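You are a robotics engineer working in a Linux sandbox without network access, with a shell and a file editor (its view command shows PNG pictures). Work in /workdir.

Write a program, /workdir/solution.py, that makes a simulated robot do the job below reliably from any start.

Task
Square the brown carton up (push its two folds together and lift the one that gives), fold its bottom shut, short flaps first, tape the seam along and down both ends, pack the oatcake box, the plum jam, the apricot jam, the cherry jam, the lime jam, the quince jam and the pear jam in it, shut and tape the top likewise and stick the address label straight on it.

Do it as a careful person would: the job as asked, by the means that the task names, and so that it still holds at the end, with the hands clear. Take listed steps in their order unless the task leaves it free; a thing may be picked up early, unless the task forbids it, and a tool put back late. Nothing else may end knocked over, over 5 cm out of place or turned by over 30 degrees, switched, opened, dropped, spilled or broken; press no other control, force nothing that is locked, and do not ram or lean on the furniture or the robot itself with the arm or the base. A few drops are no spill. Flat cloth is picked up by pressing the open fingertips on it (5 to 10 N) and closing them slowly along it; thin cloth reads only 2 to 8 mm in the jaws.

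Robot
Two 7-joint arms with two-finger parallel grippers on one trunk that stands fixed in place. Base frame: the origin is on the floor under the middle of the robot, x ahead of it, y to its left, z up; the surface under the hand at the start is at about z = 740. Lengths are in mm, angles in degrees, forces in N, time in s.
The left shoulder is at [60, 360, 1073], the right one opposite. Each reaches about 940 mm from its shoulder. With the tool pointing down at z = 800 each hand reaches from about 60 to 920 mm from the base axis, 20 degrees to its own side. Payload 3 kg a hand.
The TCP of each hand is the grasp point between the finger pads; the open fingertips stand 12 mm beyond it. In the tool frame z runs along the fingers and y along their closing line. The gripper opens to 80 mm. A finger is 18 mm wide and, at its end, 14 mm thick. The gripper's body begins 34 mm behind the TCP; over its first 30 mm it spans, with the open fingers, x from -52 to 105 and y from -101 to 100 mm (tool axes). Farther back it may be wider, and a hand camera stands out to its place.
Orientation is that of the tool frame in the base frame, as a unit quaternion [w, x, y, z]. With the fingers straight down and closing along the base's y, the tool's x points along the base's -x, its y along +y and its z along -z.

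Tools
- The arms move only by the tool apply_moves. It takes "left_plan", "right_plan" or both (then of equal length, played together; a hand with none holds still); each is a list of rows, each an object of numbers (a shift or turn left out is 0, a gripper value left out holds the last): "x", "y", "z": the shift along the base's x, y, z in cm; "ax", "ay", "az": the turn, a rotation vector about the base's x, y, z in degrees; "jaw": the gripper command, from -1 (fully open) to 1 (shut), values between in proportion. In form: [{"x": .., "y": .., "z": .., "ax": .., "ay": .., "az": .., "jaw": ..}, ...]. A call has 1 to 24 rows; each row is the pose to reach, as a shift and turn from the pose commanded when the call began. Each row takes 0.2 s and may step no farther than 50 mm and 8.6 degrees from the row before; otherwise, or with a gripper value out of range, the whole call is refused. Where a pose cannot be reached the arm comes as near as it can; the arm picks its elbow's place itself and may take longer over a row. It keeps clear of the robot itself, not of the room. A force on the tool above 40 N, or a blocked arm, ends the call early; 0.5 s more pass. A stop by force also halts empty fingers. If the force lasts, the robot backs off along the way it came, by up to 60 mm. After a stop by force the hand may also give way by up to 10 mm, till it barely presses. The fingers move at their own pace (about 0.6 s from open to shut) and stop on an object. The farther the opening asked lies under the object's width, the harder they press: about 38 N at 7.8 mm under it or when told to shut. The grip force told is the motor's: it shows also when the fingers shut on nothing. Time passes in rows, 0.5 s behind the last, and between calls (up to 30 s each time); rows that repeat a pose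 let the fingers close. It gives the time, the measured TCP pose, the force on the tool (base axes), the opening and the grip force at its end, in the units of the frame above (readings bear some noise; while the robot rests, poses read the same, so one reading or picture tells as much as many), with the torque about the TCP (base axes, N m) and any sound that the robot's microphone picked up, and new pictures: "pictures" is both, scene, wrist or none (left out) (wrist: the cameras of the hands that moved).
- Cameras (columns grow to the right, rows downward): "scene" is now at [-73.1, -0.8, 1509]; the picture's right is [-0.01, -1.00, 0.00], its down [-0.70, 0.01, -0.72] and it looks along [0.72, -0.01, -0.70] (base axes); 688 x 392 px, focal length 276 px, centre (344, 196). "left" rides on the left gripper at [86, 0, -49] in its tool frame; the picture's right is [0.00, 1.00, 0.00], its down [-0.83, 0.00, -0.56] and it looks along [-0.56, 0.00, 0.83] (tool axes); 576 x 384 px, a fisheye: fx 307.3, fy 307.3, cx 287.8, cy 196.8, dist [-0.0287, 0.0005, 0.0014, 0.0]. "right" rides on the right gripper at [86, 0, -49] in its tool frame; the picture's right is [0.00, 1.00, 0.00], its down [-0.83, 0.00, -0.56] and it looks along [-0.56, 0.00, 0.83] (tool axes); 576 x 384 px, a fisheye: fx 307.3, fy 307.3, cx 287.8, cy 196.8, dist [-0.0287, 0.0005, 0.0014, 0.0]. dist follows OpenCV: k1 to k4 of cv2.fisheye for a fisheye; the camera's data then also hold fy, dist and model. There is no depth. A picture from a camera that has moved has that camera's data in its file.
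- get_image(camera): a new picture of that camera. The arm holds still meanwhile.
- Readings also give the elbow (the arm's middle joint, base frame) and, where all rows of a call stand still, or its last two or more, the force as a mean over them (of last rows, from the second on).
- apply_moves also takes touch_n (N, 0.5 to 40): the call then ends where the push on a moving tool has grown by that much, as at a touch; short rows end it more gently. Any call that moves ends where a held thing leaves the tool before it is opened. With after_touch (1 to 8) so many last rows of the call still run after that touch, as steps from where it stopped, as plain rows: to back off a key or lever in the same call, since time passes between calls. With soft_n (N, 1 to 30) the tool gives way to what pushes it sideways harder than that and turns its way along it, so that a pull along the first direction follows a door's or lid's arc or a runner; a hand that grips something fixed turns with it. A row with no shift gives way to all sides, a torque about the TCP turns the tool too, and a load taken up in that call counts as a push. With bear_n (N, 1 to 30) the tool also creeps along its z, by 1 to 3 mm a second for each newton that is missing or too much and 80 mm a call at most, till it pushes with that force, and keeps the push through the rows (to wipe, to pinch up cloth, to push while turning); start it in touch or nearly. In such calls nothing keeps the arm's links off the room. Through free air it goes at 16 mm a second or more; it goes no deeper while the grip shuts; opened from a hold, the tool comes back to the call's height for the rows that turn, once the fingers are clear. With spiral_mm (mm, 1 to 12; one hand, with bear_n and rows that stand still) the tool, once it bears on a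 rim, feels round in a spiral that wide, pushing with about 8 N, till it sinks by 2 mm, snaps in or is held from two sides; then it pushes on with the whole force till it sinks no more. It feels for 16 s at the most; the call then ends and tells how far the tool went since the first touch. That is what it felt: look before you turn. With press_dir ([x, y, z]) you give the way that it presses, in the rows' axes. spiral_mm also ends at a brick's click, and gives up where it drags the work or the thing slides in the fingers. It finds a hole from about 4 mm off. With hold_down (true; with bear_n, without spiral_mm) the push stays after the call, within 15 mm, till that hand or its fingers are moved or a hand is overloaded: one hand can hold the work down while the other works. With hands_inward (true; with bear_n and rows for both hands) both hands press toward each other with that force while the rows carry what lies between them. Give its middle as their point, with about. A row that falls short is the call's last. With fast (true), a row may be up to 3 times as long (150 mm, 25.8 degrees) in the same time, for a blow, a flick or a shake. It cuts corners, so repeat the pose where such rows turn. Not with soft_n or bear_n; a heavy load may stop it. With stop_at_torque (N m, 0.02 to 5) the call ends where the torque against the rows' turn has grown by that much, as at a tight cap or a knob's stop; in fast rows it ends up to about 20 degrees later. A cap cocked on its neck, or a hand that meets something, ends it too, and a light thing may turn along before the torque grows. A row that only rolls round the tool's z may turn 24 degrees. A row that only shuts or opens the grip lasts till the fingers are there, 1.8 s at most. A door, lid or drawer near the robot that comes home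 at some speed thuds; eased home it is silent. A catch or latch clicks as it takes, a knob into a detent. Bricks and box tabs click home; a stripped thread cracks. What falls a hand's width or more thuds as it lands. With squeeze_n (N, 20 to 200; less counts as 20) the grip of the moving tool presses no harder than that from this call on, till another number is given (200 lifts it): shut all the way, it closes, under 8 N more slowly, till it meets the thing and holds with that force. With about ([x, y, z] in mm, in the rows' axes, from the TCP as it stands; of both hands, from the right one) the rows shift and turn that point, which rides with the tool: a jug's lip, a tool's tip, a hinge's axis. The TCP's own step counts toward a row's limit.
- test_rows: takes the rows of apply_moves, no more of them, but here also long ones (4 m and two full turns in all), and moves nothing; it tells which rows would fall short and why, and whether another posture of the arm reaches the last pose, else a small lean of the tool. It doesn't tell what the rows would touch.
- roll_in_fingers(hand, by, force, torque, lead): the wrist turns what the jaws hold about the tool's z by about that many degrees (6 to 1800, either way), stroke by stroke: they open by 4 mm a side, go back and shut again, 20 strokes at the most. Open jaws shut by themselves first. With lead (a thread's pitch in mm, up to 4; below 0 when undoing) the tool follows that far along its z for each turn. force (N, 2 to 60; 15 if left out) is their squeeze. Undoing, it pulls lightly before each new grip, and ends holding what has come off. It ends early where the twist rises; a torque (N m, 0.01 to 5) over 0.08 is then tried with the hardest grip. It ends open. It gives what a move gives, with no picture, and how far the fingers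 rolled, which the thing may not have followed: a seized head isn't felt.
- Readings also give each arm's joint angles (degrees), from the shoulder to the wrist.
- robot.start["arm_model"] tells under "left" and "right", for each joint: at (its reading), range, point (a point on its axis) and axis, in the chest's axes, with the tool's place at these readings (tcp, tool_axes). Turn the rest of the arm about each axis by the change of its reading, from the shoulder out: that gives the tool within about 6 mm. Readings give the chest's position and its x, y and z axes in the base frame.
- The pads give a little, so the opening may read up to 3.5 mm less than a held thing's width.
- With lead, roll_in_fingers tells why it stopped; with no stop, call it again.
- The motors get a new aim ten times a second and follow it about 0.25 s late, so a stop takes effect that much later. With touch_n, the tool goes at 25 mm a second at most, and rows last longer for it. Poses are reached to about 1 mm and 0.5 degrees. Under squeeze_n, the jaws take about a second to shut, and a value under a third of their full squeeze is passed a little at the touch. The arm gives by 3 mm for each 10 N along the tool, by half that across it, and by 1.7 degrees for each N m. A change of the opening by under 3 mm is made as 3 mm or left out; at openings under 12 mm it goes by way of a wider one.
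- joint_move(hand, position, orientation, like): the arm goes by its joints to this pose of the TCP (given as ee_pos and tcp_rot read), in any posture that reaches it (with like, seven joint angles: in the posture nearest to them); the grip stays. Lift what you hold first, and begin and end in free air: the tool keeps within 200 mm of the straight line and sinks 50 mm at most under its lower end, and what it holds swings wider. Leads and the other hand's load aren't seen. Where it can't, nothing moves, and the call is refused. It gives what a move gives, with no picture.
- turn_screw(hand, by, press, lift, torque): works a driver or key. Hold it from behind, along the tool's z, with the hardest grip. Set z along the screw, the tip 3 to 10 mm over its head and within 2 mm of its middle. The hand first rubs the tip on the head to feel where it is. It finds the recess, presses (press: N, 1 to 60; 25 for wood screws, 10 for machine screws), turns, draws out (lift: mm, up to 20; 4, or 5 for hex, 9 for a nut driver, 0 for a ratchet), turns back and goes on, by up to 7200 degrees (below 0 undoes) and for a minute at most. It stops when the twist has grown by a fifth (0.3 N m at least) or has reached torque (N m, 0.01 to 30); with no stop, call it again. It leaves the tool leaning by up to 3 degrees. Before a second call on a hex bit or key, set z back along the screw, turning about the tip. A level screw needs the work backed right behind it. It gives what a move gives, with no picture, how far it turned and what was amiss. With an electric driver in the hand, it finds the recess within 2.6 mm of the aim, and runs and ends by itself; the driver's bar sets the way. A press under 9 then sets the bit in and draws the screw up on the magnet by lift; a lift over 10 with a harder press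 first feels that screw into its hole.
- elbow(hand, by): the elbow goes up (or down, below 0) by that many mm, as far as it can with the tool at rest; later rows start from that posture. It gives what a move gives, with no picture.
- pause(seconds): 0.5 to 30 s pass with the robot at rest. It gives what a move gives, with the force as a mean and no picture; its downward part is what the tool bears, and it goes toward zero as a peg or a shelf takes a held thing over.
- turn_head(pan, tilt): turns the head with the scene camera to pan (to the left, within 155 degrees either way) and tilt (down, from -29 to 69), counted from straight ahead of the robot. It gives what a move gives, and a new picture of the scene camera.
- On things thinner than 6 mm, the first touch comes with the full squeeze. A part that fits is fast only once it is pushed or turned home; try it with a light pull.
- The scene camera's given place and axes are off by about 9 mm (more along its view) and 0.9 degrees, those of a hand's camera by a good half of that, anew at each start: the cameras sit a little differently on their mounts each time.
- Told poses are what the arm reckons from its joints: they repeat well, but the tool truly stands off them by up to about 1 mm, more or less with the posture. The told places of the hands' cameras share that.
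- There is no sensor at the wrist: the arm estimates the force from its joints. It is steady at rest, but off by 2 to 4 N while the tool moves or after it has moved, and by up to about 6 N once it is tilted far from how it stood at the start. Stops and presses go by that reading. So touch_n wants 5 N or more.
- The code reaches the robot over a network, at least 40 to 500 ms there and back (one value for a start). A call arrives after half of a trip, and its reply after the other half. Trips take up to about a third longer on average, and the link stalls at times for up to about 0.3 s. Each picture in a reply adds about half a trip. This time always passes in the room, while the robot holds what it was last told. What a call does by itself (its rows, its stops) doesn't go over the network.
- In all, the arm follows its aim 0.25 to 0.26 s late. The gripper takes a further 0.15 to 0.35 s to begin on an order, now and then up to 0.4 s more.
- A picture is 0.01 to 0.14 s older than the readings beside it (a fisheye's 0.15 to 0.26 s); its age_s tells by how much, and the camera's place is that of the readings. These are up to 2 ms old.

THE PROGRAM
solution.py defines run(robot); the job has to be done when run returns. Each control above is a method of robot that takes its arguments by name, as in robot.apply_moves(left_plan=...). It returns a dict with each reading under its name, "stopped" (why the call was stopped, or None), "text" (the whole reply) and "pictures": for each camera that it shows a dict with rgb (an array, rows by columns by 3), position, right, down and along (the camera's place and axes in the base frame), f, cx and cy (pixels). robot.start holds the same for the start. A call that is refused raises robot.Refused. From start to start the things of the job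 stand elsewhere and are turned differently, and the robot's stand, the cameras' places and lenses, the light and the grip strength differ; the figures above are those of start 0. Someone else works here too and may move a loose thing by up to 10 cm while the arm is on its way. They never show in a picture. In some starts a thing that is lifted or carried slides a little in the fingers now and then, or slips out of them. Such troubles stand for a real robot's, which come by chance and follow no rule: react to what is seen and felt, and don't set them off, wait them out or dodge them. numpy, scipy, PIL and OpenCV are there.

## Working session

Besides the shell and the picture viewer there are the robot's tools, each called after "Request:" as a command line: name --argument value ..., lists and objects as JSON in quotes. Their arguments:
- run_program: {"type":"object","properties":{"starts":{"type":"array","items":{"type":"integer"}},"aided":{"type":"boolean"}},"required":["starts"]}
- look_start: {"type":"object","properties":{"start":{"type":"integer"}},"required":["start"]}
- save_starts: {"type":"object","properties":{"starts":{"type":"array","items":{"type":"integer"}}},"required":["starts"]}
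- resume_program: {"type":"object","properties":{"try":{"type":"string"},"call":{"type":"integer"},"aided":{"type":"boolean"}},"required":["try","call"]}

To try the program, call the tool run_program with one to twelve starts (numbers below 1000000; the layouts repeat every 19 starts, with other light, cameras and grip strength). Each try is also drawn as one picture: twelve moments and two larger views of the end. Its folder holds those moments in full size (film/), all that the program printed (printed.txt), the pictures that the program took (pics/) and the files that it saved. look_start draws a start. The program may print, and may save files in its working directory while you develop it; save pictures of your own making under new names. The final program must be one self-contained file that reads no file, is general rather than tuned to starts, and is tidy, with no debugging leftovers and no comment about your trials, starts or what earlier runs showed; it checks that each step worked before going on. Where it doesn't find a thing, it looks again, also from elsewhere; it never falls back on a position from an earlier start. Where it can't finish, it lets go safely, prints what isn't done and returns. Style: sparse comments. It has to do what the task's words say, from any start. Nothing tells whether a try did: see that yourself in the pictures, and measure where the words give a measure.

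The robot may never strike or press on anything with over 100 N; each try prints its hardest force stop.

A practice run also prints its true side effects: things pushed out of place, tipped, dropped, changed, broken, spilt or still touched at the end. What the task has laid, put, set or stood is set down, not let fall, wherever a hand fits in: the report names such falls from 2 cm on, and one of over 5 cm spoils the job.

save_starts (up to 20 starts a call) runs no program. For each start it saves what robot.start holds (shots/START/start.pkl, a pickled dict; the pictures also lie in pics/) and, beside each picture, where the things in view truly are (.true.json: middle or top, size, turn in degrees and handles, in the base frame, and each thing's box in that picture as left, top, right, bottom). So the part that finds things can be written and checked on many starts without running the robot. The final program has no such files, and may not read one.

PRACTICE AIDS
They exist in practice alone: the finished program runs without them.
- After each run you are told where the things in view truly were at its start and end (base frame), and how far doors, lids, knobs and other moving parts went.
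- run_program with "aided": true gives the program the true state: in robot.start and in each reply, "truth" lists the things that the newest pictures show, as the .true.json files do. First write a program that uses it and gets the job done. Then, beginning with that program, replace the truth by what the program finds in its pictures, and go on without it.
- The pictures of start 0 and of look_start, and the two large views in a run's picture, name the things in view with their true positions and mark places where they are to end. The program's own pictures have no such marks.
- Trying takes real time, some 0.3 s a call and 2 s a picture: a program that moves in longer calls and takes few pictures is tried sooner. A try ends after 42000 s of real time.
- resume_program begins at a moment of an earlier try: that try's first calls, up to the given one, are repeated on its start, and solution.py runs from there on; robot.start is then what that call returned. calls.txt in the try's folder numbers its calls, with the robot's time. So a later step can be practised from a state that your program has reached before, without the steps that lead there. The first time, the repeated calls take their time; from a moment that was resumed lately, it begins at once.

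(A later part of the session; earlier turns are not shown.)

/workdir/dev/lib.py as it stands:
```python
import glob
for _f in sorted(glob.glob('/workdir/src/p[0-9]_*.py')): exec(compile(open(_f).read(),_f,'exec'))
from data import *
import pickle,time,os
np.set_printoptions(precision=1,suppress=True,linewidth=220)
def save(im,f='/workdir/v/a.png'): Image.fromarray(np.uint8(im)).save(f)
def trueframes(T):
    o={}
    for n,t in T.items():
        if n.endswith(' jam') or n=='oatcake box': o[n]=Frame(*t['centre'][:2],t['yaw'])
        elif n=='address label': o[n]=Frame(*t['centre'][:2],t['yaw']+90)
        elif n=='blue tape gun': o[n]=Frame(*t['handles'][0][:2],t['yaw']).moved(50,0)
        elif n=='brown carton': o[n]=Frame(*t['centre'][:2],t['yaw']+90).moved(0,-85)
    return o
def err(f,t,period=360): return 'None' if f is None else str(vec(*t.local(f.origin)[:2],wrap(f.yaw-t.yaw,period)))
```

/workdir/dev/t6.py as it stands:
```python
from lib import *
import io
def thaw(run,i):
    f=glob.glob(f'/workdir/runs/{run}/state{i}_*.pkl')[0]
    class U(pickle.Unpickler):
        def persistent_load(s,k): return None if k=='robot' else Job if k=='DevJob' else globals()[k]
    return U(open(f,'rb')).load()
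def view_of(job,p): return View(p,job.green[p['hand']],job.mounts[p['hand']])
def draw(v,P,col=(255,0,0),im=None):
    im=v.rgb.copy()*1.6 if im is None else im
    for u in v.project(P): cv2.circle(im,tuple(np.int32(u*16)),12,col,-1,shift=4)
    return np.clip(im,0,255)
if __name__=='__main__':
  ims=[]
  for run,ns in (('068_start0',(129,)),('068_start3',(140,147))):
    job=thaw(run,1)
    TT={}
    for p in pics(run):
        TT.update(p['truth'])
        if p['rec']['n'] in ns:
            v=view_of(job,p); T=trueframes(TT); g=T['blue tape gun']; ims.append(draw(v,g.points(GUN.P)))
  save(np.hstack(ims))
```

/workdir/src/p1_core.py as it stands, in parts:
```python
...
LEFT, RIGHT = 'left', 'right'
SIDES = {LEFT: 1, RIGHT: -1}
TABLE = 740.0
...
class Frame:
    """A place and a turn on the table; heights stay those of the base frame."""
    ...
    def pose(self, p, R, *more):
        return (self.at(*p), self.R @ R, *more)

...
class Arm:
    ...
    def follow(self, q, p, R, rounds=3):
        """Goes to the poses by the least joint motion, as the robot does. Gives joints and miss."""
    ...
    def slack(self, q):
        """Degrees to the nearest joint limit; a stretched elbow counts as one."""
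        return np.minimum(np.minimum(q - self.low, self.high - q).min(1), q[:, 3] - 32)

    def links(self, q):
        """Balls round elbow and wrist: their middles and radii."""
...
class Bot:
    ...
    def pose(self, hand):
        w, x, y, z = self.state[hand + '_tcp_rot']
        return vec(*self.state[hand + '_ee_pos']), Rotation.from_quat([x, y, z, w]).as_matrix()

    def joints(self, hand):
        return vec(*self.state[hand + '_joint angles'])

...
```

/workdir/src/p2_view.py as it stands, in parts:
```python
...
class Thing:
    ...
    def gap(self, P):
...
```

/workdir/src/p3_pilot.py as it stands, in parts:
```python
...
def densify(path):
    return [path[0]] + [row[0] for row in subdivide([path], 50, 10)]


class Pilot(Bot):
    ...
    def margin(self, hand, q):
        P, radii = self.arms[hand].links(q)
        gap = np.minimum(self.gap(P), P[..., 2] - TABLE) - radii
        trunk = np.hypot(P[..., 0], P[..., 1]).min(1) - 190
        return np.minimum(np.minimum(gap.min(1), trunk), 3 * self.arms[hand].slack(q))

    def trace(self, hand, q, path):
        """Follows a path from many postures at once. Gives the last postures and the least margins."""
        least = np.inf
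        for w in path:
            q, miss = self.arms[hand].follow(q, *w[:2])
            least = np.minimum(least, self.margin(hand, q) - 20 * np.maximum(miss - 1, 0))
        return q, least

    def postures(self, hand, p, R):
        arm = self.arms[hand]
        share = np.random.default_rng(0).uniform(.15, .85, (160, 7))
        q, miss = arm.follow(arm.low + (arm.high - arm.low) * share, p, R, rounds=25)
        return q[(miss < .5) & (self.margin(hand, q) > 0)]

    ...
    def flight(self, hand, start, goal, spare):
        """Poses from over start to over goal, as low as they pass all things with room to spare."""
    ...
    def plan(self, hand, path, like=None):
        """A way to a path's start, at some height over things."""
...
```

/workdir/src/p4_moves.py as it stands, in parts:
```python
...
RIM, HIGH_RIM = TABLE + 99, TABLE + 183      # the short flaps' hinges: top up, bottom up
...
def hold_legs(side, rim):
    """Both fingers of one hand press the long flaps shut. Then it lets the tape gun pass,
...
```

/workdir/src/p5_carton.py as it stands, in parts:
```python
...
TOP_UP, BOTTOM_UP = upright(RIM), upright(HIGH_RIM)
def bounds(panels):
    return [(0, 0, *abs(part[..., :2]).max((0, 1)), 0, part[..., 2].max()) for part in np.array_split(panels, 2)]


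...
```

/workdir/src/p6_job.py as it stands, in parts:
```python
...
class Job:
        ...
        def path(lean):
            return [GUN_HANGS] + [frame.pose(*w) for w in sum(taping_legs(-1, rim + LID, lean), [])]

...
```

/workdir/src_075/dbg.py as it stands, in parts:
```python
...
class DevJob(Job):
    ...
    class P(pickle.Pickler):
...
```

```bash
cd /workdir/src; cat p4_moves.py; cat ../dev/t52.py
```

```text
# ---------------------------------------------------------------- manoeuvres, in the carton's frame
# Its seam runs along y. A manoeuvre gives one hand's legs, each a list of waypoints.

LONG, SHORT, FLAP = 87, 122, 85              # hinges from the middle; a flap's length
RIM, HIGH_RIM = TABLE + 99, TABLE + 183      # the short flaps' hinges: top up, bottom up
LONG_RIM, LID = 4, 6                         # the long flaps' hinges and their top, over that


def lengthwise(side, lean):
    return Rx(-side * lean) @ DOWN


def crosswise(side, lean):
    return Rx(-side * lean) @ Rz(-side * 90) @ DOWN


def level(side, roll, dip):
    return Ry(-roll) @ tool((0, -side * cos(dip), -sin(dip)), (0, 0, 1))


def by_point(place, R, point, *opening):
    """The waypoint that brings a point of the tool to a place."""
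    return (vec(*place) - R @ point, R, *opening)


def offset(waypoint, *shift):
    return (waypoint[0] + shift, *waypoint[1:])


def on_flap(hinge, way, angle, reach, R, opening, finger=0):
    """A fingertip behind a flap that has folded by an angle toward a way."""
    along, behind = way * sin(angle) + UP * cos(angle), UP * sin(angle) - way * cos(angle)
    lead = np.clip(-8 * behind @ R, -1, 1)
    point = vec(9 * lead[0], finger * (opening / 2 + 7) + 7 * lead[1], 12)
    return by_point(hinge + along * reach + 2 * behind, R, point, opening)


def opening_legs(side, first, slide, sunk=10):
    """Pushes the two folds together and lifts the right one, from the angle at which the walls stand.
    On the way the hands slide the carton by (x, y, yaw)."""
    def left(angle, push):
        lean = np.interp(angle, (16, 30, 50, 80), (-8, 10, 10, 33))
        depth = np.interp(lean, (-8, 10), (6, 0))
        y = 205 - 110 * (1 - cos(angle)) + 3 * sin(angle) - push
        return by_point((0, y, TABLE + 1 + 18 * sin(max(lean, 10)) + depth * .8), crosswise(1, lean), (-9, 0, 12 - depth), 48)

    def right(angle, push):
        lean = np.interp(angle, (40, 88), (0, -40))
        depth = np.interp(angle, (0, 40, 50, 88), (7, 4, 8, 10))
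        y = -35 - 110 * (1 - cos(angle)) - 170 * cos(angle) - 4 * sin(angle) + push
        z = TABLE + np.interp(angle, (0, 5, 40, 50), (11, 5, -1, 3)) + 170 * sin(angle)
        return by_point((0, y, z), crosswise(-1, lean), (-9.5, 0, 12 - depth), 48)

    def at(angle, push=None):
        push = np.interp(angle, (8, 16, 40, 50), (14, 9, 5, 2)) if push is None else push
        return offset((left if side > 0 else right)(angle, push), 0, 25 * (1 - cos(first)), 0)

    def slid(waypoints, share=1):
        return [Frame(*vec(*slide) * share).pose(*w) for w in waypoints]

    def beyond(angle, y, z):
        return offset(top[-1], 0, 170 * (cos(102) - cos(angle)) + y, 170 * (sin(angle) - sin(102)) + z)

    beside = at(first, -14)
    top = [offset(at(88), 0, y * (side < 0), z * (side < 0)) for y, z in ((12, 0), (26, -2))]
    lift = [slid([at(a)], ramp(a, 30, 88))[0] for a in (5, 8, 12, 16, 22, 30, 40, 50, 60, 70, 80, 88) if a > first]
    if side > 0:
        clear = [offset(top[-1], 0, y, z) for y, z in ((45, 4), (90, 60), (90, 150))]
        rest = clear, clear[-1:], clear[-1:], clear[-1:]
    else:
        rest = (top[-1:], [beyond(a, 0, -sunk - 8 * ramp(a, 102, 120)) for a in range(105, 121, 5)],
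                [beyond(a, 0, -sunk - 8) for a in range(125, 141, 5)],
                [beyond(a, -14, 4) for a in range(130, 94, -5)] + [beyond(95, -74, 64)])
    return ([offset(beside, 0, 0, 110), offset(beside, 0, 0, 50)], [offset(beside, 0, 0, 20), beside, at(first)],
            lift + slid(top), *map(slid, rest))


def clasp(side, frame, z, roll, dip, half=115):
    """A hand's fingertips on the carton's end wall."""
    edge = 9 * np.sign(dip)
    return frame.pose(*by_point(vec(0, side * half, z) + Ry(-roll) @ vec(0, 0, edge), level(side, roll, dip), (edge, 0, 12), 72))


def tumbling_legs(side, start, goal, low, high, rolls, dips, carry):
    """Clasps the carton by its ends, turns it about its length and sets it down at the goal."""
    def at(share, z, half=115):
        frame = Frame(*(start.origin + (goal.origin - start.origin) * share)[:2], start.yaw + (goal.yaw - start.yaw) * share)
        return clasp(side, frame, z, np.interp(share, (0, 1), rolls), np.interp(share, np.linspace(0, 1, len(dips)), dips), half)

    return ([at(0, low + 150, 155), at(0, low + 80, 152)], [at(0, low + 20, 150), at(0, low, 140)],
            [at(0, low, 128), at(0, low, 118)],
            [at(share, carry) for share in np.linspace(0, 1, 13)] + [at(1, high + 8)], [at(1, high), at(1, high, 132)],
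            [at(1, high + 20, 150), at(1, high + 150, 158)])


def crease_short_legs(side, rim, first):
    """Folds a short flap in and past level, from the angle at which it stands."""
    R, hinge, way = lengthwise(side, 12), vec(10, side * SHORT, rim), vec(0, -side, 0)
    fold = [on_flap(hinge, way, a, np.interp(a, (0, 45, 90, 135), (58, 52, 36, 28)), R, 80, -side) for a in range(0, 106, 7)]
    lead = [offset(fold[0], 0, side * (FLAP * sin(-a) + min(5, -a / 4)), FLAP * (cos(a) - 1)) for a in np.arange(first, 0, 8)]
    start = (lead + fold)[0]
    return ([offset(start, 0, side * 30, 130), offset(start, 0, side * 15, 0)], lead + fold,
            fold[-2:-9:-2] + [offset(fold[-8], 0, side * 40, 110)])


def tuck_legs(side, rim):
    """One finger keeps a short flap down while the other draws a long flap over it."""
    end = -side

    def at(y, z, roll, opening):
        R = level(side, end * roll, 20)
        point = (-9, -end * np.sign(R[0, 1]) * (opening / 2 + 14), 12)
        return by_point((end * 29, side * y, rim + z), R, point, opening)

    def astride(angle):
        reach, roll = 58 - .22 * angle, angle
        for _ in range(4):
            out = 2 + 11.5 * abs(sin(angle - roll))
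            d = vec(LONG - 29 - reach * sin(angle) + out * cos(angle), 8 + reach * cos(angle) + out * sin(angle))
            span = np.sqrt(d @ d - 11.5 ** 2)
            roll = bearing(d) - bearing((span, 11.5))
        return at(95, -11, roll, span - 14)

    pinch = [at(95, -11, roll, 80) for roll in (18, 22, 26, 30, 34)]
    for angle in (0, 5, 10, 15, 20, 25, 30, 35, 40, 46, 52, 58, 64, 70, 76):
        pinch += [(*pinch[-1][:2], astride(angle)[2]), astride(angle)]
    ease = [offset(w, 0, 0, 1.5 * i) for i, w in enumerate(pinch[-6:-19:-2], 1)]
    return ([at(165, 170, 15, 80), at(160, 32, 15, 80)],
            [at(140, 32, 15, 80), at(97, 30, 15, 80), at(96, 0, 15, 80), at(95, -11, 15, 80)], pinch, ease,
            [offset(ease[-1], 0, 0, 17), offset(ease[-1], 0, side * 45, 22)], [offset(ease[-1], 0, side * 70, 120)])


def crease_long_legs(side, rim):
    end = -side
    R, hinge = crosswise(side, 28), vec(end * LONG, side * 6, rim + LONG_RIM)
    fold = [on_flap(hinge, vec(-end, 0, 0), a, 62, R, 50, -end * np.sign(R[0, 1])) for a in range(5, 91, 5)]
    return ([offset(fold[0], 0, side * 90, 80), offset(fold[0], end * 4, side * 20, 45), offset(fold[0], end * 4, 0, 0)],
            fold, [offset(fold[-1], end * 8, 0, 22), offset(fold[-1], end * 28, 0, 50)],
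            [offset(fold[-1], end * 30, side * 20, 80), offset(fold[-1], end * 30, side * 150, 130)])


def hold_legs(side, rim):
    """Both fingers of one hand press the long flaps shut. Then it lets the tape gun pass,
    and steadies the carton on the taped end."""
    top = rim + LID

    def at(angle):
        x, z = LONG - 67 * sin(angle) + 2 * cos(angle), 67 * cos(angle) + 2 * sin(angle)
        return by_point((0, side * 70, rim + LONG_RIM + z), crosswise(side, 28), (9, 0, 12), min(80, 2 * x))

    shut, R = [at(a) for a in range(45, 91, 5)], crosswise(side, 2)
    stay, over = by_point((0, -side * 45, top), R, (9, 0, 12)), (vec(-35, side * 45, top + 290), R)
    aside = (vec(-45, side * 410, top + 300), R)
    return ([offset(shut[0], 0, 0, 60), offset(shut[0], 0, 0, 8)], shut + [offset(shut[-1], 0, 0, -d) for d in (2, 4)],
            [offset(shut[-1], 0, 0, 8)],
            [(*offset(shut[-1], 0, side * 30, 48)[:2], 80), (vec(-15, side * 270, top + 150), crosswise(side, 20)), aside],
            [over, offset(stay, 0, 0, 200)], [offset(stay, 0, 0, 20)], [offset(stay, 0, 0, -4)],
            [offset(stay, 0, 0, 120), over], [offset(aside, 0, side * 30, 20)])


def spread_short_legs(side):
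    R, hinge = crosswise(side, 8), vec(0, side * SHORT, RIM + 2)
    fold = [on_flap(hinge, vec(0, side, 0), a, np.interp(a, (0, 30, 90), (68, 66, 62)), R, 60) for a in np.linspace(0, 115, 18)]
    return ([offset(fold[0], 0, -side * 12, 110), offset(fold[0], 0, -side * 12, 0)], fold,
            fold[15:6:-2] + [offset(fold[7], 0, 0, 90)])


def spread_long_legs(side):
    R, hinge = crosswise(side, 28), vec(side * LONG, side * 6, RIM + 6)
    fold = [on_flap(hinge, vec(side, 0, 0), a, 68, R, 30, side * np.sign(R[0, 1])) for a in range(0, 46, 5)]
    return ([offset(fold[0], -side * 10, side * 120, 110), offset(fold[0], -side * 10, side * 30, 80),
             offset(fold[0], -side * 10, 0, 0)], fold,
            fold[6::-3] + [offset(fold[0], 0, side * 30, 80), offset(fold[0], 0, side * 160, 130)])


LABEL_HOLD = tool((1, 0, -1), (0, 1, 0))


def peeling_legs():
    """In the label's frame: scoops up its free end and, once the fingers have shut, peels it off its stand."""
    legs = [(-95, 90), (-85, 30)], [(-85, 8), (-55, 6), (-46, 12), (-40, 20)], [(-50, 30)], [(-80, 150)]
    return [[(vec(x, 0, LABEL_TOP + z), LABEL_HOLD) for x, z in leg] for leg in legs]


def labelling_legs(side):
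    """Sets the hanging label's edge on the far flap, lays it down and draws the opened fingers off."""
    legs = [(3, 150), (3, 110)], [(3, 92), (10, 80), (26, 55), (37, 34), (39, 28)], [(48, 24), (76, 24)], [(102, 90)]
    return [[(vec(44, y, RIM + LID + z), Rz(-90) @ LABEL_HOLD, opening) for y, z in leg]
            for leg, opening in zip(legs, (0, 0, 12, 12))]


def pinning_legs(side):
    """Holds the label down while the other hand comes off its glue."""
    legs = [(170, 130)], [(34, 14)], [(34, -5)], [(34, 14), (170, 130)]
    return [[by_point((44, side * y, RIM + LID + z), crosswise(side, 28), (9, 0, 12), 30) for y, z in leg] for leg in legs]


ROLLER = vec(183, -31, 0)
GUN_UPRIGHT = tool((1, 0, 0), (0, 0, 1)) @ DOWN.T
GUN_HOLD = Ry(7) @ DOWN
GUN_HANGS = vec(570, -20, 1220), GUN_UPRIGHT @ GUN_HOLD


def trimming_legs(side):
    """The tape gun sags in the fingers as it is lifted. The other hand pushes its head back till it hangs plumb."""
    legs = [(140, 190), (140, 30)], [(40, 30)], [(64, 30), (64, 220)]
    return [[(GUN_HANGS[0] + (x, side * y, -135), level(side, 0, 12), 0) for x, y in leg] for leg in legs]


def taping_legs(side, top, first, short=0):
    """Rolls tape up the right wall, along the seam and down the left wall, and cuts it.
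    The gun leans along each push, since the fingers bear little twist. A far lean is for a weak grip,
    which gives way, so the roller then keeps moving into the wall."""
    def at(y, z, lean):
        G = Rx(lean) @ GUN_UPRIGHT
        return vec(0, y, top + z) + G @ (vec(short, 0, 0) - ROLLER), G @ GUN_HOLD

    give = ramp(first, 36, 50)
    low, last = 6 * give - 55, -66 - 9 * give
    legs = ([(-165, 100, 8), (-165, 70, 18)], [(-165, low, first)], [(-142, low, first), (-130 - 2 * give, low, first)],
            [(3 * give - 130, -30, first), (5 * give - 130, -6, first), (-134, 4, 20), (-134, 11, 14),
             (-128, 15, 8), (-114, 15, 8), (-108, 12, 8)],
            [(-22, 12, 8)], [(30, 12.3, -20), (116, 12.3, -35), (118, 11.5, -66)],
            [(y, z, last) for y, z in ((124, 11), (129, 11), (136, 9), (141, 3), (142, -8), (137, -11), (131, -17))],
            [(129, -24, last), (129 - 4 * give, -57, last)],
            [(130, -57, -36), (170, -57, -45)], [(170, 100, -30), (-120, 120, -10)])
    return [[at(*w) for w in leg] for leg in legs]


from t6 import *
for run in ('091_start50','090_start48','090_start59'):
    job=thaw(run,10); bot=job.bot
    rs=[r for r in map(json.loads,open(f'/workdir/runs/{run}/log.jsonl')) if r['tag']=='taping the top' and 'right_ee_pos' in r]
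    i=next(i for i,r in enumerate(rs) if 'get_ready' in r['where'] and 'travel' in r['where'] and 'take_gun' not in r['where'] and 'begin' not in r['where'])
    bot.state=rs[i-1]; bot.aim={h:bot.pose(h) for h in SIDES}; bot.things.remove(job.gun)
    g=grasps(GUN,[BY_NECK])[0]; bot.load[RIGHT]=(job.gun.corners()-g[0])@g[1]
    job.carton.frame=job.work
    print(run,bot.joints(RIGHT),bot.margin(RIGHT,bot.joints(RIGHT)[None]),[r['where'][-40:] for r in rs[i:i+3]])
    Q=bot.postures(RIGHT,*GUN_HANGS); Q=Q[np.linalg.norm(Q-TAPING_POSTURE,axis=1)<120]
    for lean in 50,36,24,18:
        path=[GUN_HANGS]+[job.work.pose(*w) for w in sum(taping_legs(-1,RIM+LID,lean),[])]
        w=bot.plan(RIGHT,path,TAPING_POSTURE); print('  ',lean,round(w.margin,1),round(w.plain,1),len(w.arc),len(w.postures),'path only',bot.trace(RIGHT,Q,densify(path))[1].max().round(1))
```

```bash
cd /workdir/dev; cat t6.py; cat fakejob.py; cat > t58.py <<'E'
from t6 import *
run='095_start53'
job=thaw(run,5); bot=job.bot
rs={r['n']:r for r in map(json.loads,open(f'/workdir/runs/{run}/log.jsonl')) if 'right_ee_pos' in r}
job.carton.frame=Frame(671.9,-59.5,-10.6); job.carton.blocks=bounds(BOTTOM_UP([86,84,42,44])); bot.things.remove(job.gun)
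print(bot.table.x,bot.table.y,bot.table.yaw,bot.half_width)
for n in 213,214:
    bot.state=rs[n]; bot.aim={h:bot.pose(h) for h in SIDES}
    legs=hold_legs(1,HIGH_RIM); path=[job.carton.frame.pose(*w) for w in sum(legs,[])]
    w=bot.plan(LEFT,path); print(n,bot.joints(LEFT),round(w.margin,1),round(w.plain,1),len(w.arc),len(w.postures))
    Q=bot.postures(LEFT,*path[0][:2]); print(len(Q), np.sort(bot.trace(LEFT,Q,densify(path))[1])[::-1][:8])
    q=bot.joints(LEFT)[None]
    fl=bot.flight(LEFT,bot.aim[LEFT],path[0],18)
    for i,wp in enumerate(densify([bot.aim[LEFT]]+fl+path)):
        q,miss=bot.arms[LEFT].follow(q,*wp[:2]); P,radii=bot.arms[LEFT].links(q)
        if n==214: print(i,wp[0],q[0],miss.round(1),bot.margin(LEFT,q).round(1),(np.minimum(bot.gap(P),P[...,2]-TABLE)-radii)[0], bot.arms[LEFT].slack(q))
E
python3 t58.py
```

```text
from lib import *
import io
def thaw(run,i):
    f=glob.glob(f'/workdir/runs/{run}/state{i}_*.pkl')[0]
    class U(pickle.Unpickler):
        def persistent_load(s,k): return None if k=='robot' else Job if k=='DevJob' else globals()[k]
    return U(open(f,'rb')).load()
def view_of(job,p): return View(p,job.green[p['hand']],job.mounts[p['hand']])
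def draw(v,P,col=(255,0,0),im=None):
    im=v.rgb.copy()*1.6 if im is None else im
    for u in v.project(P): cv2.circle(im,tuple(np.int32(u*16)),12,col,-1,shift=4)
    return np.clip(im,0,255)
if __name__=='__main__':
  ims=[]
  for run,ns in (('068_start0',(129,)),('068_start3',(140,147))):
    job=thaw(run,1)
    TT={}
    for p in pics(run):
        TT.update(p['truth'])
        if p['rec']['n'] in ns:
            v=view_of(job,p); T=trueframes(TT); g=T['blue tape gun']; ims.append(draw(v,g.points(GUN.P)))
  save(np.hstack(ims))
import lib
def _req(c,m):
    if not c and any(k in m for k in ('safe way','out of reach','no place','no room')): raise Trouble(m)
lib.require=_req; lib.lies_flat_at=lambda *a:True; lib.tape_gaps=lambda *a:0; lib.LABEL.fit=lambda *a:None
class FakeJob(Job):
    carton=None
    def look(s,*hands): s.robot.t+=1; return [None]*len(hands)
    def survey(s):
        b=s.bot; T={}
        for m in [int(x) for x in os.listdir('/workdir/shots') if int(x)%19==s.n]: T.update(layout(m))
        F=trueframes(T)
        for k,d in (('left wall',-120),('back wall',85)):
            if 'brown carton '+k in T: W=T['brown carton '+k]; F['brown carton']=Frame(*W['centre'][:2],wrap(bearing(W['axis'])-180)).moved(0,d)
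        G={3:(861,-356,-1),7:(879,-380,-7),11:(946,-294,22),13:(835,-279,13),14:(856,-295,4)}.get(s.n,(834,-371+(100 if s.n in(4,8) else 0),10))
        F['blue tape gun']=Frame(*G).moved(-43,-17)
        b.table,b.half_width=find_table([View(p,table_colour(p),np.zeros(6)) for p in s.robot.start['pictures'].values()])
        for x,y,z,yaw,pitch in SURVEY: b.travel({h:[(vec(x,k*y,z),Rz(k*yaw)@Ry(pitch)@DOWN,80)] for h,k in SIDES.items()},b.table)
        s.box,s.label,s.gun,s.carton=(Thing(k,F[n]) for k,n in((BOX,'oatcake box'),(LABEL,'address label'),(GUN,'blue tape gun'),(FLAT,'brown carton')))
        s.label.frame=s.label.frame.moved(0,0,wrap(s.label.frame.yaw,180)-s.label.frame.yaw); s.carton.frame=Frame(s.carton.frame.x,s.carton.frame.y,wrap(s.carton.frame.yaw))
        jars=[]
        for n in JAMS: t=Thing(JAR,Frame(F[n+' jam'].x,F[n+' jam'].y,0)); t.name=n+' jam'; jars.append(t)
        b.things=[s.box,s.label,s.gun,s.carton]+jars; s.goods=[s.box]+jars; s.settle()
    def refind(s,thing,*a):
        s.robot.target=thing
        for h in SIDES: s.robot.minw[h]={JAR:49,BOX:39,GUN:22}.get(thing.kind,0)
        return True
    def look_over(s): s.bot.travel({h:[(vec(40,k*310,1050),DOWN,80)] for h,k in SIDES.items()},s.bot.table)
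    def fit_carton(s,shape,angles,choices=()): return s.carton.frame,angles,1
    def find_stuck_label(s): s.inspect(TOP_UP,SHUT); return s.carton.frame.moved(44,30,90 if s.n%2 else -90)
    def put_on_table(s,*a,**k): s.puts=getattr(s,'puts',0)+1; return Job.put_on_table(s,*a,**k)
def why(b,hand,q,skip):
    P,r=b.arms[hand].links(q[None]); o={'slack%d'%np.minimum(q-b.arms[hand].low,b.arms[hand].high-q).argmin():3*b.arms[hand].slack(q[None])[0],'trunk':np.hypot(P[0,:,0],P[0,:,1]).min()-190,'table':(P[0,:,2]-TABLE-r).min(),'wall':((b.half_width+15-abs(b.table.local(P)[0,:,1]))-r).min()}
    for t in [t for t in b.things if t is not skip]: g=t.gap(P)[0]-r; o[t.name+str(g.argmin())]=g.min()
    k=min(o,key=o.get); return k,round(o[k])
def explain(b,hand,path,skip=None):
    m,_,top,entry,_,Q=b.plan(hand,path,None); onward=densify([entry]+path); Q=b.postures(hand,*entry[:2]); o=f'{hand} plan {m:.0f} from {b.aim[hand][0]} q {b.joints(hand)} entry {entry[0]} room {b.room_along(hand,[top]+swing(hand,top,entry)):.0f} n={len(Q)}'
    if len(Q):
        M=b.trace(hand,Q,onward)[1]; q=Q[M.argmax()]; o+=f' best {M.max():.0f} {q}'; w=[]
        for i,x in enumerate(onward): q,miss=b.arms[hand].follow(q[None],*x[:2]); q=q[0]; w.append((why(b,hand,q,skip)[::-1],i,round(miss[0])))
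        o+=f' {min(w)} of {len(onward)} miss {max(x[2] for x in w)}'
    return o
_travel=Pilot.travel
def travel(b,paths,frame=BASE,like=None,detour=False,skip=None):
    try: return _travel(b,paths,frame,like,detour)
    except Trouble as e:
        raise Trouble(str(e)+''.join('\n      '+explain(b,h,[frame.pose(*w) for w in p],skip) for h,p in paths.items()))
Pilot.travel=travel
_choose=Job.choose
def choose(s,hand,options,thing):
    c=_choose(s,hand,options,thing)
    if c is None and len(options)<=4:
        for f,g in options[:2]:
            p,R,o=f.pose(*g)
            s.robot.warn.insert(0,f"CHOOSE {thing.name} room{s.bot.room_along(hand,[(p+UP*z,R) for z in (0,20,50,100)],opening=o,skip=thing):.0f} stretch{norm(p-210*R[:,2]-SHOULDERS[hand]):.0f} "+explain(s.bot,hand,[f.pose(*offset(g,0,0,z)) for z in (45,0,45)]))
    return c
FakeJob.choose=choose
if os.environ.get('V'):
  _t2=Pilot.travel
  def travel2(b,paths,frame=BASE,like=None,detour=False):
    for h,p in paths.items():
        w=b.plan(h,[frame.pose(*x) for x in p],like)
        if w.arc or len(w.postures):
            import lib; A=lib.AMPLE; lib.AMPLE=-999; m0=b.plan(h,[frame.pose(*x) for x in p],None).margin; lib.AMPLE=A
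            print(h[0],'arc' if w.arc else 'JM ',b.robot.where()[-40:],'%.0f->%.0f'%(m0,w.margin),b.joints(h).round(),w.postures[0].round() if len(w.postures) else len(w.arc))
    return _t2(b,paths,frame,like,detour)
  Pilot.travel=travel2

def plot(job,P=None,f='/workdir/v/a.png'):
    xs,ys=np.arange(1200,200,-2),np.arange(760,-660,-2); G=np.dstack([*np.meshgrid(xs,ys,indexing='ij'),np.full((len(xs),len(ys)),TABLE)])
    im=np.full(G.shape,255,np.uint8); L=job.bot.table.local(G); im[(L[...,0]>0)&(abs(L[...,1])<job.bot.half_width)]=(200,230,200)
    for t in job.bot.things: im[t.gap(G)<=0]={JAR:(200,150,0),BOX:(255,255,0),GUN:(0,0,255),LABEL:(0,0,0),FLAT:(170,120,80)}[t.kind]
    for h in SIDES: im[abs(np.linalg.norm((G-SHOULDERS[h])[...,:2],axis=2)-760)<1.5]=(0,150,0)
    for p in [] if P is None else P: cv2.circle(im,(int((760-p[1])/2),int((1200-p[0])/2)),1,(255,0,0),-1)
    return im
580.0 34.99999999999999 5.10702591327572e-15 600.0
213 [  2.5  14.   -6.6 115.   79.4  86.7  50.9] -772.1 -772.1 0 0
121 [-770.4 -770.5 -770.5 -770.6 -770.6 -770.6 -770.6 -770.7]
214 [  8.6  -8.   -1.6 126.4  -0.6  61.4   7.4] -772.1 -772.1 0 0
121 [-770.4 -770.5 -770.5 -770.6 -770.6 -770.6 -770.6 -770.7]
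0 [ 559.7  300.1 1080.6] [  8.6  -8.   -1.6 126.4  -0.5  61.4   7.4] [0.] [120.6] [208.3 222.7 161.7 280.8 215.1 309.8 292.9] [47.6]
1 [ 559.7  300.1 1080.6] [  8.6  -8.   -1.6 126.4  -0.5  61.4   7.4] [0.] [120.6] [208.3 222.7 161.7 280.8 215.1 309.8 292.9] [47.6]
2 [ 568.   280.6 1078.6] [  9.9  -6.   -1.4 124.4   1.7  61.4   1. ] [0.] [120.8] [209.3 226.9 164.9 283.6 227.5 301.1 304.7] [49.6]
3 [ 576.3  261.  1076.6] [ 11.   -3.9  -1.1 122.4   3.9  61.5  -5.4] [0.] [121.] [210.8 231.4 168.7 286.9 240.  292.6 316.4] [51.6]
4 [ 584.6  241.5 1074.6] [ 11.9  -1.8  -0.7 120.3   6.1  61.5 -11.8] [0.] [121.1] [212.8 236.4 172.9 290.6 252.7 284.3 315. ] [53.7]
5 [ 592.9  221.9 1072.6] [ 12.7   0.3  -0.2 118.1   8.3  61.4 -18.3] [0.] [121.4] [215.3 241.5 177.5 294.6 265.5 276.2 306.4] [55.9]
6 [ 601.3  202.4 1070.6] [ 13.3   2.5   0.4 115.8  10.4  61.4 -24.7] [0.] [121.9] [218.1 246.8 182.3 298.9 278.4 268.5 298. ] [58.2]
7 [ 609.6  182.9 1068.6] [ 13.7   4.8   1.2 113.4  12.4  61.4 -31.2] [0.] [122.8] [221.2 252.2 187.3 303.3 291.4 261.1 289.9] [60.6]
8 [ 617.9  163.3 1066.6] [ 14.    7.1   2.1 110.9  14.4  61.4 -37.7] [0.] [124.] [224.4 257.4 192.4 307.7 280.3 254.1 282. ] [63.1]
9 [ 626.2  143.8 1064.6] [ 14.1   9.5   3.1 108.3  16.2  61.4 -44.1] [0.] [125.7] [227.6 262.6 197.5 312.1 266.3 247.5 274.4] [65.7]
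10 [ 634.5  124.3 1062.6] [ 14.2  11.9   4.2 105.6  17.9  61.3 -50.5] [0.] [127.9] [230.9 267.4 202.6 316.5 252.5 241.2 266.8] [68.4]
11 [ 642.8  104.7 1060.6] [ 14.1  14.4   5.5 102.8  19.4  61.3 -56.8] [0.] [130.6] [234.1 272.  207.6 320.7 238.7 235.4 259.1] [70.8]
12 [ 651.1   85.2 1058.6] [ 14.   17.    6.8  99.8  20.8  61.3 -63. ] [0.] [133.9] [237.3 276.3 212.6 324.9 225.2 229.9 251.3] [67.8]
13 [ 659.4   65.6 1056.6] [ 13.8  19.7   8.3  96.7  22.   61.2 -69.2] [0.] [137.6] [240.4 280.3 217.5 328.9 211.9 224.8 243.5] [64.7]
14 [ 667.7   46.1 1054.6] [ 13.6  22.5   9.8  93.4  22.9  61.2 -75.3] [0.] [141.9] [243.4 284.  222.5 333.  198.9 220.1 235.7] [61.4]
15 [ 676.    26.6 1052.6] [ 13.5  25.4  11.3  89.9  23.7  61.2 -81.3] [0.] [146.6] [246.5 287.4 227.5 337.  186.3 215.8 227.9] [57.9]
16 [ 684.4    7.  1050.6] [ 13.3  28.5  12.9  86.2  24.2  61.2 -87.2] [0.] [151.6] [249.7 290.7 232.7 341.1 174.1 211.7 220.1] [54.2]
17 [ 684.4    7.  1050.6] [ 13.3  28.5  12.9  86.2  24.2  61.2 -87.2] [0.] [151.6] [249.7 290.7 232.7 341.1 174.1 211.7 220.1] [54.2]
18 [ 684.4    7.  1024.6] [ 13.4  29.8  13.   87.9  24.6  58.4 -88.5] [0.] [151.] [251.3 293.7 234.3 342.6 151.  186.6 194.7] [55.9]
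19 [684.4   7.  998.6] [ 13.5  31.3  13.1  89.4  25.   55.7 -89.8] [0.] [128.4] [253.1 296.8 236.  344.4 128.4 161.6 169.4] [57.4]
20 [684.4   7.  990.6] [ 13.5  31.8  13.1  89.7  25.1  54.9 -90.2] [0.] [121.5] [253.7 297.8 236.6 344.9 121.5 153.9 161.7] [57.7]
21 [684.4   7.  986.4] [ 13.5  32.1  13.1  89.9  25.2  54.4 -90.4] [0.] [118.] [254.1 298.3 237.  345.2 118.  149.8 157.7] [57.9]
22 [684.4   7.  981.9] [ 13.5  32.4  13.1  90.1  25.2  54.  -90.6] [0.] [114.2] [254.4 298.8 237.3 345.6 114.2 145.5 153.3] [58.1]
23 [684.4   7.  977.1] [ 13.5  32.8  13.1  90.3  25.3  53.5 -90.9] [0.] [110.2] [254.8 299.4 237.7 346.  110.2 140.8 148.6] [58.3]
24 [684.4   7.  971.9] [ 13.5  33.1  13.2  90.5  25.4  53.  -91.1] [0.] [105.9] [255.3 300.  238.1 346.4 105.9 135.9 143.7] [58.5]
25 [684.4   7.  966.6] [ 13.5  33.5  13.2  90.6  25.5  52.5 -91.4] [0.] [101.6] [255.7 300.7 238.5 346.8 101.6 130.7 138.6] [58.6]
26 [684.4   7.  961.1] [ 13.5  33.9  13.2  90.8  25.5  52.  -91.7] [0.] [97.1] [256.2 301.4 239.  347.2  97.1 125.4 133.3] [58.8]
27 [684.4   7.  955.4] [ 13.6  34.4  13.2  91.   25.6  51.4 -92. ] [0.] [92.6] [256.7 302.  239.4 347.7  92.6 119.9 127.9] [59.]
28 [684.4   7.  949.7] [ 13.6  34.8  13.2  91.1  25.7  50.9 -92.2] [0.] [88.] [257.2 302.7 239.9 348.2  88.  114.4 122.4] [59.1]
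29 [684.4   7.  943.8] [ 13.6  35.3  13.3  91.2  25.8  50.3 -92.5] [0.] [83.5] [257.8 303.5 240.4 348.7  83.5 108.7 116.9] [59.2]
30 [684.4   7.  941.8] [ 13.6  35.4  13.3  91.3  25.8  50.1 -92.6] [0.] [82.] [257.9 303.7 240.6 348.8  82.  106.8 115. ] [59.3]
31 [684.4   7.  939.8] [ 13.6  35.6  13.3  91.3  25.8  50.  -92.7] [0.] [80.5] [258.1 303.9 240.8 349.   80.5 104.9 113.1] [59.3]
32 [684.4   7.  951.8] [ 13.6  34.6  13.2  91.1  25.7  51.1 -92.1] [0.] [89.7] [257.  302.5 239.7 348.   89.7 116.5 124.5] [59.1]
33 [687.1  21.8 971.8] [ 12.3  32.5  13.   91.3  25.7  53.4 -92.5] [0.] [114.6] [251.3 294.  232.2 341.5 114.6 136.7 148.3] [59.3]
34 [689.9  36.5 991.8] [ 11.2  30.6  12.7  91.1  25.6  55.9 -92.8] [0.] [139.5] [246.1 286.  225.  335.5 139.5 157.1 172.4] [59.1]
35 [ 694.1   79.6 1013.6] [  8.9  27.3  11.2  92.3  24.2  59.4 -94. ] [0.] [168.] [237.3 271.2 210.7 323.8 183.9 184.6 210.5] [60.3]
36 [ 698.3  122.6 1035.4] [  6.7  24.5   9.6  92.5  22.5  63.  -95.4] [0.] [171.3] [230.3 257.7 198.  313.3 228.2 215.1 249.8] [60.5]
37 [ 702.6  165.6 1057.2] [  4.6  22.4   8.   91.8  20.7  66.8 -96.9] [0.] [175.5] [224.6 245.3 186.6 303.8 272.3 247.8 289.9] [59.8]
38 [ 706.8  208.7 1079. ] [  2.6  20.9   6.4  90.2  18.8  70.7 -98.5] [0.] [174.6] [220.  234.  176.3 294.9 246.7 281.7 302.7] [58.2]
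39 [ 706.1  237.3 1109. ] [  2.1  19.1   5.   88.   15.3  74.6 -98.1] [0.] [167.9] [218.6 229.2 172.1 291.2 228.6 314.6 288.1] [56.]
40 [ 705.3  265.9 1139. ] [  1.5  17.8   3.7  85.1  11.8  78.6 -98. ] [0.] [159.2] [217.5 224.9 168.1 287.7 211.4 338.1 273.8] [53.1]
41 [ 704.6  294.5 1169. ] [  1.   17.1   2.5  81.4   8.5  82.7 -98.4] [0.] [148.3] [216.5 221.1 164.6 284.3 195.2 323.5 259.8] [49.4]
42 [ 703.8  323.2 1199. ] [  0.4  17.    1.4  77.1   5.1  86.8 -99.2] [0.] [135.2] [215.6 217.8 161.2 281.1 180.1 309.4 245.8] [45.1]
43 [ 703.1  351.8 1229. ] [  -0.1   17.5    0.3   71.9    1.9   91.  -100.4] [0.] [119.6] [214.7 214.8 157.9 277.9 165.9 295.8 232. ] [39.9]
44 [ 695.9  306.7 1227.8] [  2.7  16.1   1.8  74.1   1.5  90.  -96.2] [0.] [126.3] [219.1 224.7 168.6 288.2 204.6 334.2 277.1] [42.1]
45 [ 688.8  261.6 1226.5] [  5.6  15.5   3.3  75.2   1.1  89.4 -91.9] [0.] [129.5] [223.2 234.5 179.3 297.9 243.7 372.1 322.1] [43.2]
46 [ 681.6  216.6 1225.2] [  8.5  15.7   4.8  75.1   0.7  89.1 -87.5] [0.] [129.4] [227.5 244.4 190.5 307.4 283.2 396.2 367.2] [43.1]
47 [ 674.4  171.5 1224. ] [ 11.4  16.7   6.3  74.    0.2  89.2 -83.2] [0.] [126.1] [232.8 254.9 202.9 317.4 323.1 388.6 412.3] [42.]
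48 [ 667.3  126.4 1222.8] [ 14.4  18.4   7.8  71.8  -0.5  89.6 -78.8] [0.] [119.4] [239.7 266.5 217.1 328.4 363.6 384.1 419.1] [39.8]
49 [ 660.1   81.3 1221.5] [ 17.5  21.    9.1  68.2  -1.3  90.4 -74.6] [0.] [108.7] [249.1 279.6 233.6 341.3 388.1 382.5 413.6] [36.2]
50 [ 652.9   36.2 1220.2] [ 21.   24.7  10.3  63.   -2.4  92.  -70.4] [0.] [93.1] [262.1 295.  253.5 356.8 378.6 381.1 411.9] [31.]
51 [ 645.8   -8.8 1219. ] [ 24.8  29.7  11.2  55.4  -3.7  94.5 -66.5] [0.] [70.3] [280.5 313.6 278.2 376.7 373.  379.7 410.7] [23.4]
52 [ 651.2  -43.3 1193.1] [ 27.5  35.5  11.4  49.9  -4.8  94.2 -64.2] [0.] [53.7] [299.8 332.7 300.  395.4 346.4 352.6 384.8] [17.9]
53 [ 656.6  -77.7 1167.2] [ 30.9  43.9  11.3  39.5  -6.1  96.1 -62.3] [0.1] [22.6] [327.4 356.  327.9 376.5 320.4 325.7 358.9] [7.5]
54 [ 662.  -112.2 1141.3] [ 34.9  54.9  10.1  24.1  -6.6  99.6 -61.2] [6.7] [-23.8] [363.  356.9 283.6 332.2 291.3 296.2 330.9] [-7.9]
55 [ 662.  -112.2 1096.3] [ 36.5  65.8   9.9  10.1  -7.5 103.3 -61.9] [0.] [-65.6] [321.1 312.9 242.5 295.4 249.6 254.2 288. ] [-21.9]
56 [ 662.  -112.2 1051.3] [ 36.9  71.5   9.8   6.   -7.7 102.5 -62.2] [7.2] [-78.] [297.4 291.8 228.1 281.1 207.4 211.7 244.6] [-26.]
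57 [ 662.  -112.2 1006.3] [ 37.   75.    9.9   6.   -7.9  99.9 -62.3] [15.7] [-78.] [283.9 277.7 222.  274.  164.9 168.9 200.6] [-26.]
58 [ 662.  -112.2  961.3] [ 37.   78.6  10.1   6.   -8.1  97.  -62.4] [22.] [-78.] [271.5 264.8 218.4 253.9 120.8 124.9 155.4] [-26.]
59 [ 662.  -112.2  937.3] [ 37.   80.6  10.3   6.   -8.4  95.3 -62.5] [24.4] [-78.] [265.5 258.5 217.6 243.1  96.8 100.9 131. ] [-26.]
60 [ 662.  -112.2  978.6] [ 36.9  77.2  10.5   6.   -8.5  98.2 -62.4] [19.8] [-78.] [276.  269.5 219.4 262.4 137.9 142.  172.9] [-26.]
61 [ 662.  -112.2 1020. ] [ 36.9  73.9  10.7   6.   -8.6 100.8 -62.3] [13.4] [-78.] [287.8 281.7 223.5 276.8 178.  182.  214.1] [-26.]
62 [ 662.  -112.2 1061.3] [ 36.9  70.7  10.8   6.   -8.6 103.1 -62.2] [5.1] [-78.] [300.4 294.9 229.5 284.  216.6 221.  254.1] [-26.]
63 [ 658.   -86.3 1100.7] [ 35.4  67.1  10.9   6.   -8.7 107.2 -63.4] [9.7] [-78.] [313.7 308.7 238.  289.2 258.4 262.9 295. ] [-26.]
64 [ 653.9  -60.5 1140.2] [ 33.9  63.6  11.1   6.   -8.7 111.  -64.8] [11.8] [-78.] [328.6 324.1 249.  296.5 299.3 304.2 335.6] [-26.]
65 [ 649.8  -34.7 1179.6] [ 32.4  60.   11.3   6.   -8.7 114.6 -66.1] [11.4] [-78.] [344.6 340.7 262.2 305.4 339.1 344.5 375.4] [-26.]
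66 [ 645.8   -8.8 1219. ] [ 30.7  56.5  11.5   6.   -8.7 117.8 -67.6] [8.5] [-78.] [349.4 353.2 277.5 315.9 377.7 383.7 414.1] [-26.]
67 [ 653.6   39.9 1222.8] [ 26.8  55.6  11.7   6.   -8.8 120.1 -71.4] [18.8] [-78.] [332.2 335.6 285.4 311.3 391.5 392.8 422.2] [-26.]
68 [ 661.5   88.7 1226.5] [ 22.6  54.7  12.    6.   -9.  121.9 -75.4] [26.8] [-78.] [314.2 317.1 295.5 308.3 408.1 401.1 429.9] [-26.]
69 [ 669.3  137.5 1230.2] [ 18.4  54.   12.4   6.   -9.3 123.4 -79.6] [32.3] [-78.] [295.5 297.8 277.  307.2 365.  408.8 440.8] [-26.]
70 [ 677.2  186.2 1234. ] [ 14.   53.4  12.9   6.   -9.6 124.5 -83.9] [35.3] [-78.] [276.2 278.  253.7 308.1 319.2 418.8 408.4] [-26.]
71 [ 685.   235.  1237.8] [  9.5  53.   13.3   6.  -10.  125.1 -88.3] [35.7] [-78.] [256.6 257.9 230.1 311.1 272.9 399.8 356.6] [-26.]
72 [ 692.9  283.7 1241.5] [  5.   52.8  13.8   6.  -10.4 125.3 -92.7] [33.5] [-78.] [237.  237.7 206.5 316.  226.6 355.3 304.4] [-26.]
73 [ 700.8  332.5 1245.2] [  0.6  52.7  14.1   6.  -10.8 125.  -97. ] [28.7] [-78.] [217.5 217.7 183.1 299.3 181.1 310.8 252.5] [-26.]
74 [ 708.6  381.3 1249. ] [  -3.7   52.7   14.4    6.   -11.1  124.3 -101.4] [21.5] [-78.] [198.5 198.2 160.3 277.4 136.9 266.8 201.6] [-26.]
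```

```bash
cd /workdir; grep -h THINGS runs/*/log.jsonl -H | sed -E 's/runs\/([0-9]+)_start([0-9]+).*table (.*)"\}/\2 \1 \3/' | awk '{print $1%19, $0}' | sort -n -k1,1 -k3,3 | awk '{a[$1]=a[$1] " | " $2":"$4","$5","$6} END{for(k in a) print k, a[k]}' | sort -n | cut -c1-260; cat dev/fake.py | head -120; cat dev/t41.py
```

```text
0  | 0:525,-15,0.0 | 0:525,-15,0.0 | 0:525,-15,0.0 | 0:525,-15,0.0 | 0:524,-14,-0.6 | 0:524,-14,-0.6 | 19:525,-15,-0.0 | 57:525,-15,0.0
1  | 1:530,-15,-0.0 | 20:530,-17,-0.0 | 39:530,-18,0.0 | 58:525,-17,-0.0
2  | 2:524,-14,-0.7 | 21:525,-15,-0.0 | 40:528,-13,-0.4 | 59:524,-9,-0.6
3  | 3:527,-10,-0.6 | 3:530,-15,-0.0 | 3:530,-15,-0.0 | 3:530,-15,-0.0 | 3:530,-15,-0.0 | 22:530,-15,0.0 | 41:530,-12,0.0 | 60:530,-15,-0.0
4  | 4:530,38,-0.0 | 23:530,33,0.0 | 61:530,35,0.0
6  | 6:525,-15,-0.0 | 44:525,-15,0.0 | 63:525,-20,0.0
7  | 7:525,-10,0.0 | 7:525,-12,-0.0 | 26:530,-12,0.0 | 45:525,-17,-0.0 | 64:525,-12,0.0
8  | 8:530,85,-0.0 | 27:530,85,-0.0 | 46:525,88,-0.4
9  | 9:530,-12,0.0 | 9:530,-12,-0.0 | 47:525,-17,-0.0 | 66:530,-18,0.0
10  | 10:523,-14,-0.6 | 29:525,-12,-0.0 | 48:530,-18,0.0
11  | 11:580,85,-0.0 | 11:580,85,-0.0 | 11:580,85,-0.0 | 30:580,85,-0.0 | 30:580,85,-0.0 | 49:580,83,-0.0
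12  | 12:523,-11,-0.8 | 12:523,-11,-0.7 | 50:525,-13,-0.0
13  | 13:527,90,0.3 | 13:530,85,0.0 | 13:530,88,0.0 | 13:530,85,0.0 | 32:530,87,0.0 | 51:525,85,0.0
14  | 14:530,35,-0.0 | 33:530,35,0.0 | 52:530,37,0.0
15  | 15:580,35,0.0 | 34:580,35,0.0 | 34:580,35,0.0 | 53:580,35,0.0
16  | 16:525,-15,0.0 | 16:525,-15,-0.0 | 54:524,-15,-0.4
17  | 17:530,38,-0.0 | 36:530,35,-0.0 | 55:530,35,-0.0
18  | 18:525,-15,-0.0 | 56:525,-15,0.0
# offline kinematic dry run of the whole job on a saved layout
from lib import *
import sys,traceback
class Refused(Exception): pass
class FakeRobot:
    Refused=Refused
    def __init__(s,n):
        s.start=pickle.load(open(f'/workdir/shots/{n}/start.pkl','rb')); s.st={k:v for k,v in s.start.items() if k!='pictures'}
        ch=vec(*s.start['chest position']); s.arms={h:Arm(s.start['arm_model'][h],ch) for h in SIDES}
        s.q={h:vec(*s.st[h+'_joint angles'])[None] for h in SIDES}; s.aim={}
        for h in SIDES:
            w,x,y,z=s.st[h+'_tcp_rot']; s.aim[h]=vec(*s.st[h+'_ee_pos']),Rotation.from_quat([x,y,z,w]).as_matrix()
        s.t=0; s.n=0; s.job=None; s.minw={h:0 for h in SIDES}; s.warn=[]
    def out(s,text=''):
        for h in SIDES:
            p,R=s.aim[h]; x,y,z,w=Rotation.from_matrix(R).as_quat()
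            s.st[h+'_ee_pos']=list(p); s.st[h+'_tcp_rot']=[w,x,y,z]; s.st[h+'_joint angles']=list(s.q[h][0])
        s.st['left_contact_force']=[0,15,9]; s.st['right_contact_force']=[0,-15,0]
        s.n+=1; return {**s.st,'text':text,'stopped':None,'pictures':{}}
    def where(s): return '>'.join(f'{x.name}:{x.lineno}' for x in traceback.extract_stack() if ('p6_' in x.filename or x.name=='travel' and 'p3_' in x.filename) and x.name not in('<lambda>','<genexpr>','handle','errand','begin'))
    def apply_moves(s,left_plan=None,right_plan=None,**o):
        text=''; plans={h:p for h,p in ((LEFT,left_plan),(RIGHT,right_plan)) if p}; base=dict(s.aim); n=len(next(iter(plans.values()))); assert 1<=n<=24
        for i in range(n):
            for h,plan in plans.items():
                r=plan[i]; p=base[h][0]+10*vec(r['x'],r['y'],r['z']); R=turn(vec(r['ax'],r['ay'],r['az']))@base[h][1]
                assert norm(p-s.aim[h][0])<50.01 and norm(rotvec(R@s.aim[h][1].T))<8.61,'row too long'
                s.q[h],miss=s.arms[h].follow(s.q[h],p,R,4); s.aim[h]=p,R
                if miss[0]>8: s.warn.append(f'miss {miss[0]:.0f} {h} {s.where()}')
                m=s.job.bot.margin(h,s.q[h])[0]
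                if m<0: s.warn.append(f'links {m:.0f} {why(s.job.bot,h,s.q[h][0],None)[0]} {h} {s.where()}')
                s.st[h+'_gripper_width']=max(40*(1-r['jaw']),s.minw[h] if r['jaw']>.99 else 0)
            P={h:s.aim[h][0]+hand_points(s.st[h+'_gripper_width'])@s.aim[h][1].T for h in SIDES}
            d=np.linalg.norm(P[LEFT][:,None]-P[RIGHT],axis=2).min()
            if d<12: s.warn.append(f'hands {d:.0f} {s.where()}')
            for h in plans:
                for t in s.job.bot.things:
                    if t is not s.job.carton and t is not s.target and t.gap(P[h]).min()<3: s.warn.append(f'near {t.name} {t.gap(P[h]).min():.0f} {h} {s.where()}')
        s.t+=.2*n+.8; return s.out(text)
    def joint_move(s,hand,position,orientation,like):
        w,x,y,z=orientation; s.aim[hand]=vec(*position),Rotation.from_quat([x,y,z,w]).as_matrix()
        s.q[hand],_=s.arms[hand].follow(vec(*like)[None],*s.aim[hand],10); s.t+=5; s.jm=getattr(s,'jm',0)+1; return s.out()
    def elbow(s,hand,by): s.warn.append('elbow '+s.where()); return s.out()
    def pause(s,seconds): s.t+=seconds; return s.out()
    target=None
def layout(n):
    T={}
    for f in glob.glob(f'/workdir/shots/{n}/pics/*.true.json'):
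        for t in json.load(open(f))['things']: T[t['name']]=t
    return T
exec(open('/workdir/dev/fakejob.py').read())
def dry(n,last=99):
    r=FakeRobot(n); job=FakeJob(r); r.job=job; job.n=n; res=[]
    for i,(name,step) in enumerate(job.steps()):
        if i>last: break
        t=time.time()
        try: step()
        except Exception as e:
            res.append(f"FAIL {name} {'>'.join(f'{x.name}:{x.lineno}' for x in traceback.extract_tb(e.__traceback__)[1:])} {e}"); break
    seen={}
    for w in [w for w in r.warn if not(w.startswith('hands') and int(w.split()[1])>=5)]: seen.setdefault(' '.join(x for x in w.split() if not x.lstrip('-').isdigit()),w)
    return f"{n}: t={r.t:.0f} calls={r.n} jm={getattr(r,'jm',0)} moved={getattr(job,'puts',0)} "+'\n    '.join(res+list(seen.values())[:8])
if __name__=='__main__':
    from multiprocessing import Pool
    ns=list(map(int,sys.argv[1:])) or range(19)
    with Pool(min(len(ns),os.cpu_count())) as p:
        for o in p.imap(dry,ns): print(o,flush=True)
# dry run from a real run's survey: t41.py RUN last [name x y]...
from fake import *
import t6
def revive(run,i=1):
    n=int(run.split('start')[1])%19; old=t6.thaw(run,i); r=FakeRobot(n); job=FakeJob(r); r.job=job; job.n=n
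    for k,v in old.__dict__.items():
        if k not in('robot','bot'): setattr(job,k,v)
    for k in 'table','half_width','things': setattr(job.bot,k,getattr(old.bot,k))
    return job
if __name__=='__main__':
    job=revive(sys.argv[1]); a=sys.argv[3:]
    for name,x,y in zip(a[::3],a[1::3],a[2::3]):
        t=next(t for t in job.bot.things if t.name.startswith(name)); t.frame=Frame(float(x),float(y),t.frame.yaw)
    op=job.put_on_table; ims=[plot(job,job.squaring_zone())]; print(job.slide,job.work.__dict__)
    def put(hand,*frames):
        t=job.held[hand][0]; a=t.frame
        try: return op(hand,*frames)
        finally: print(t.name,round(a.x),round(a.y),'->',round(t.frame.x),round(t.frame.y))
    job.put_on_table=put
    try:
        for i,(name,step) in enumerate(job.steps()):
            if i: step()
            if i==int(sys.argv[2]): break
    except Trouble as e: print(name,e)
    print(job.robot.warn[:6])
    ims.append(plot(job,np.r_[job.gun_zone(),job.tumbling_zone(job.work,TURN_OVER)])); save(np.hstack(ims))
```

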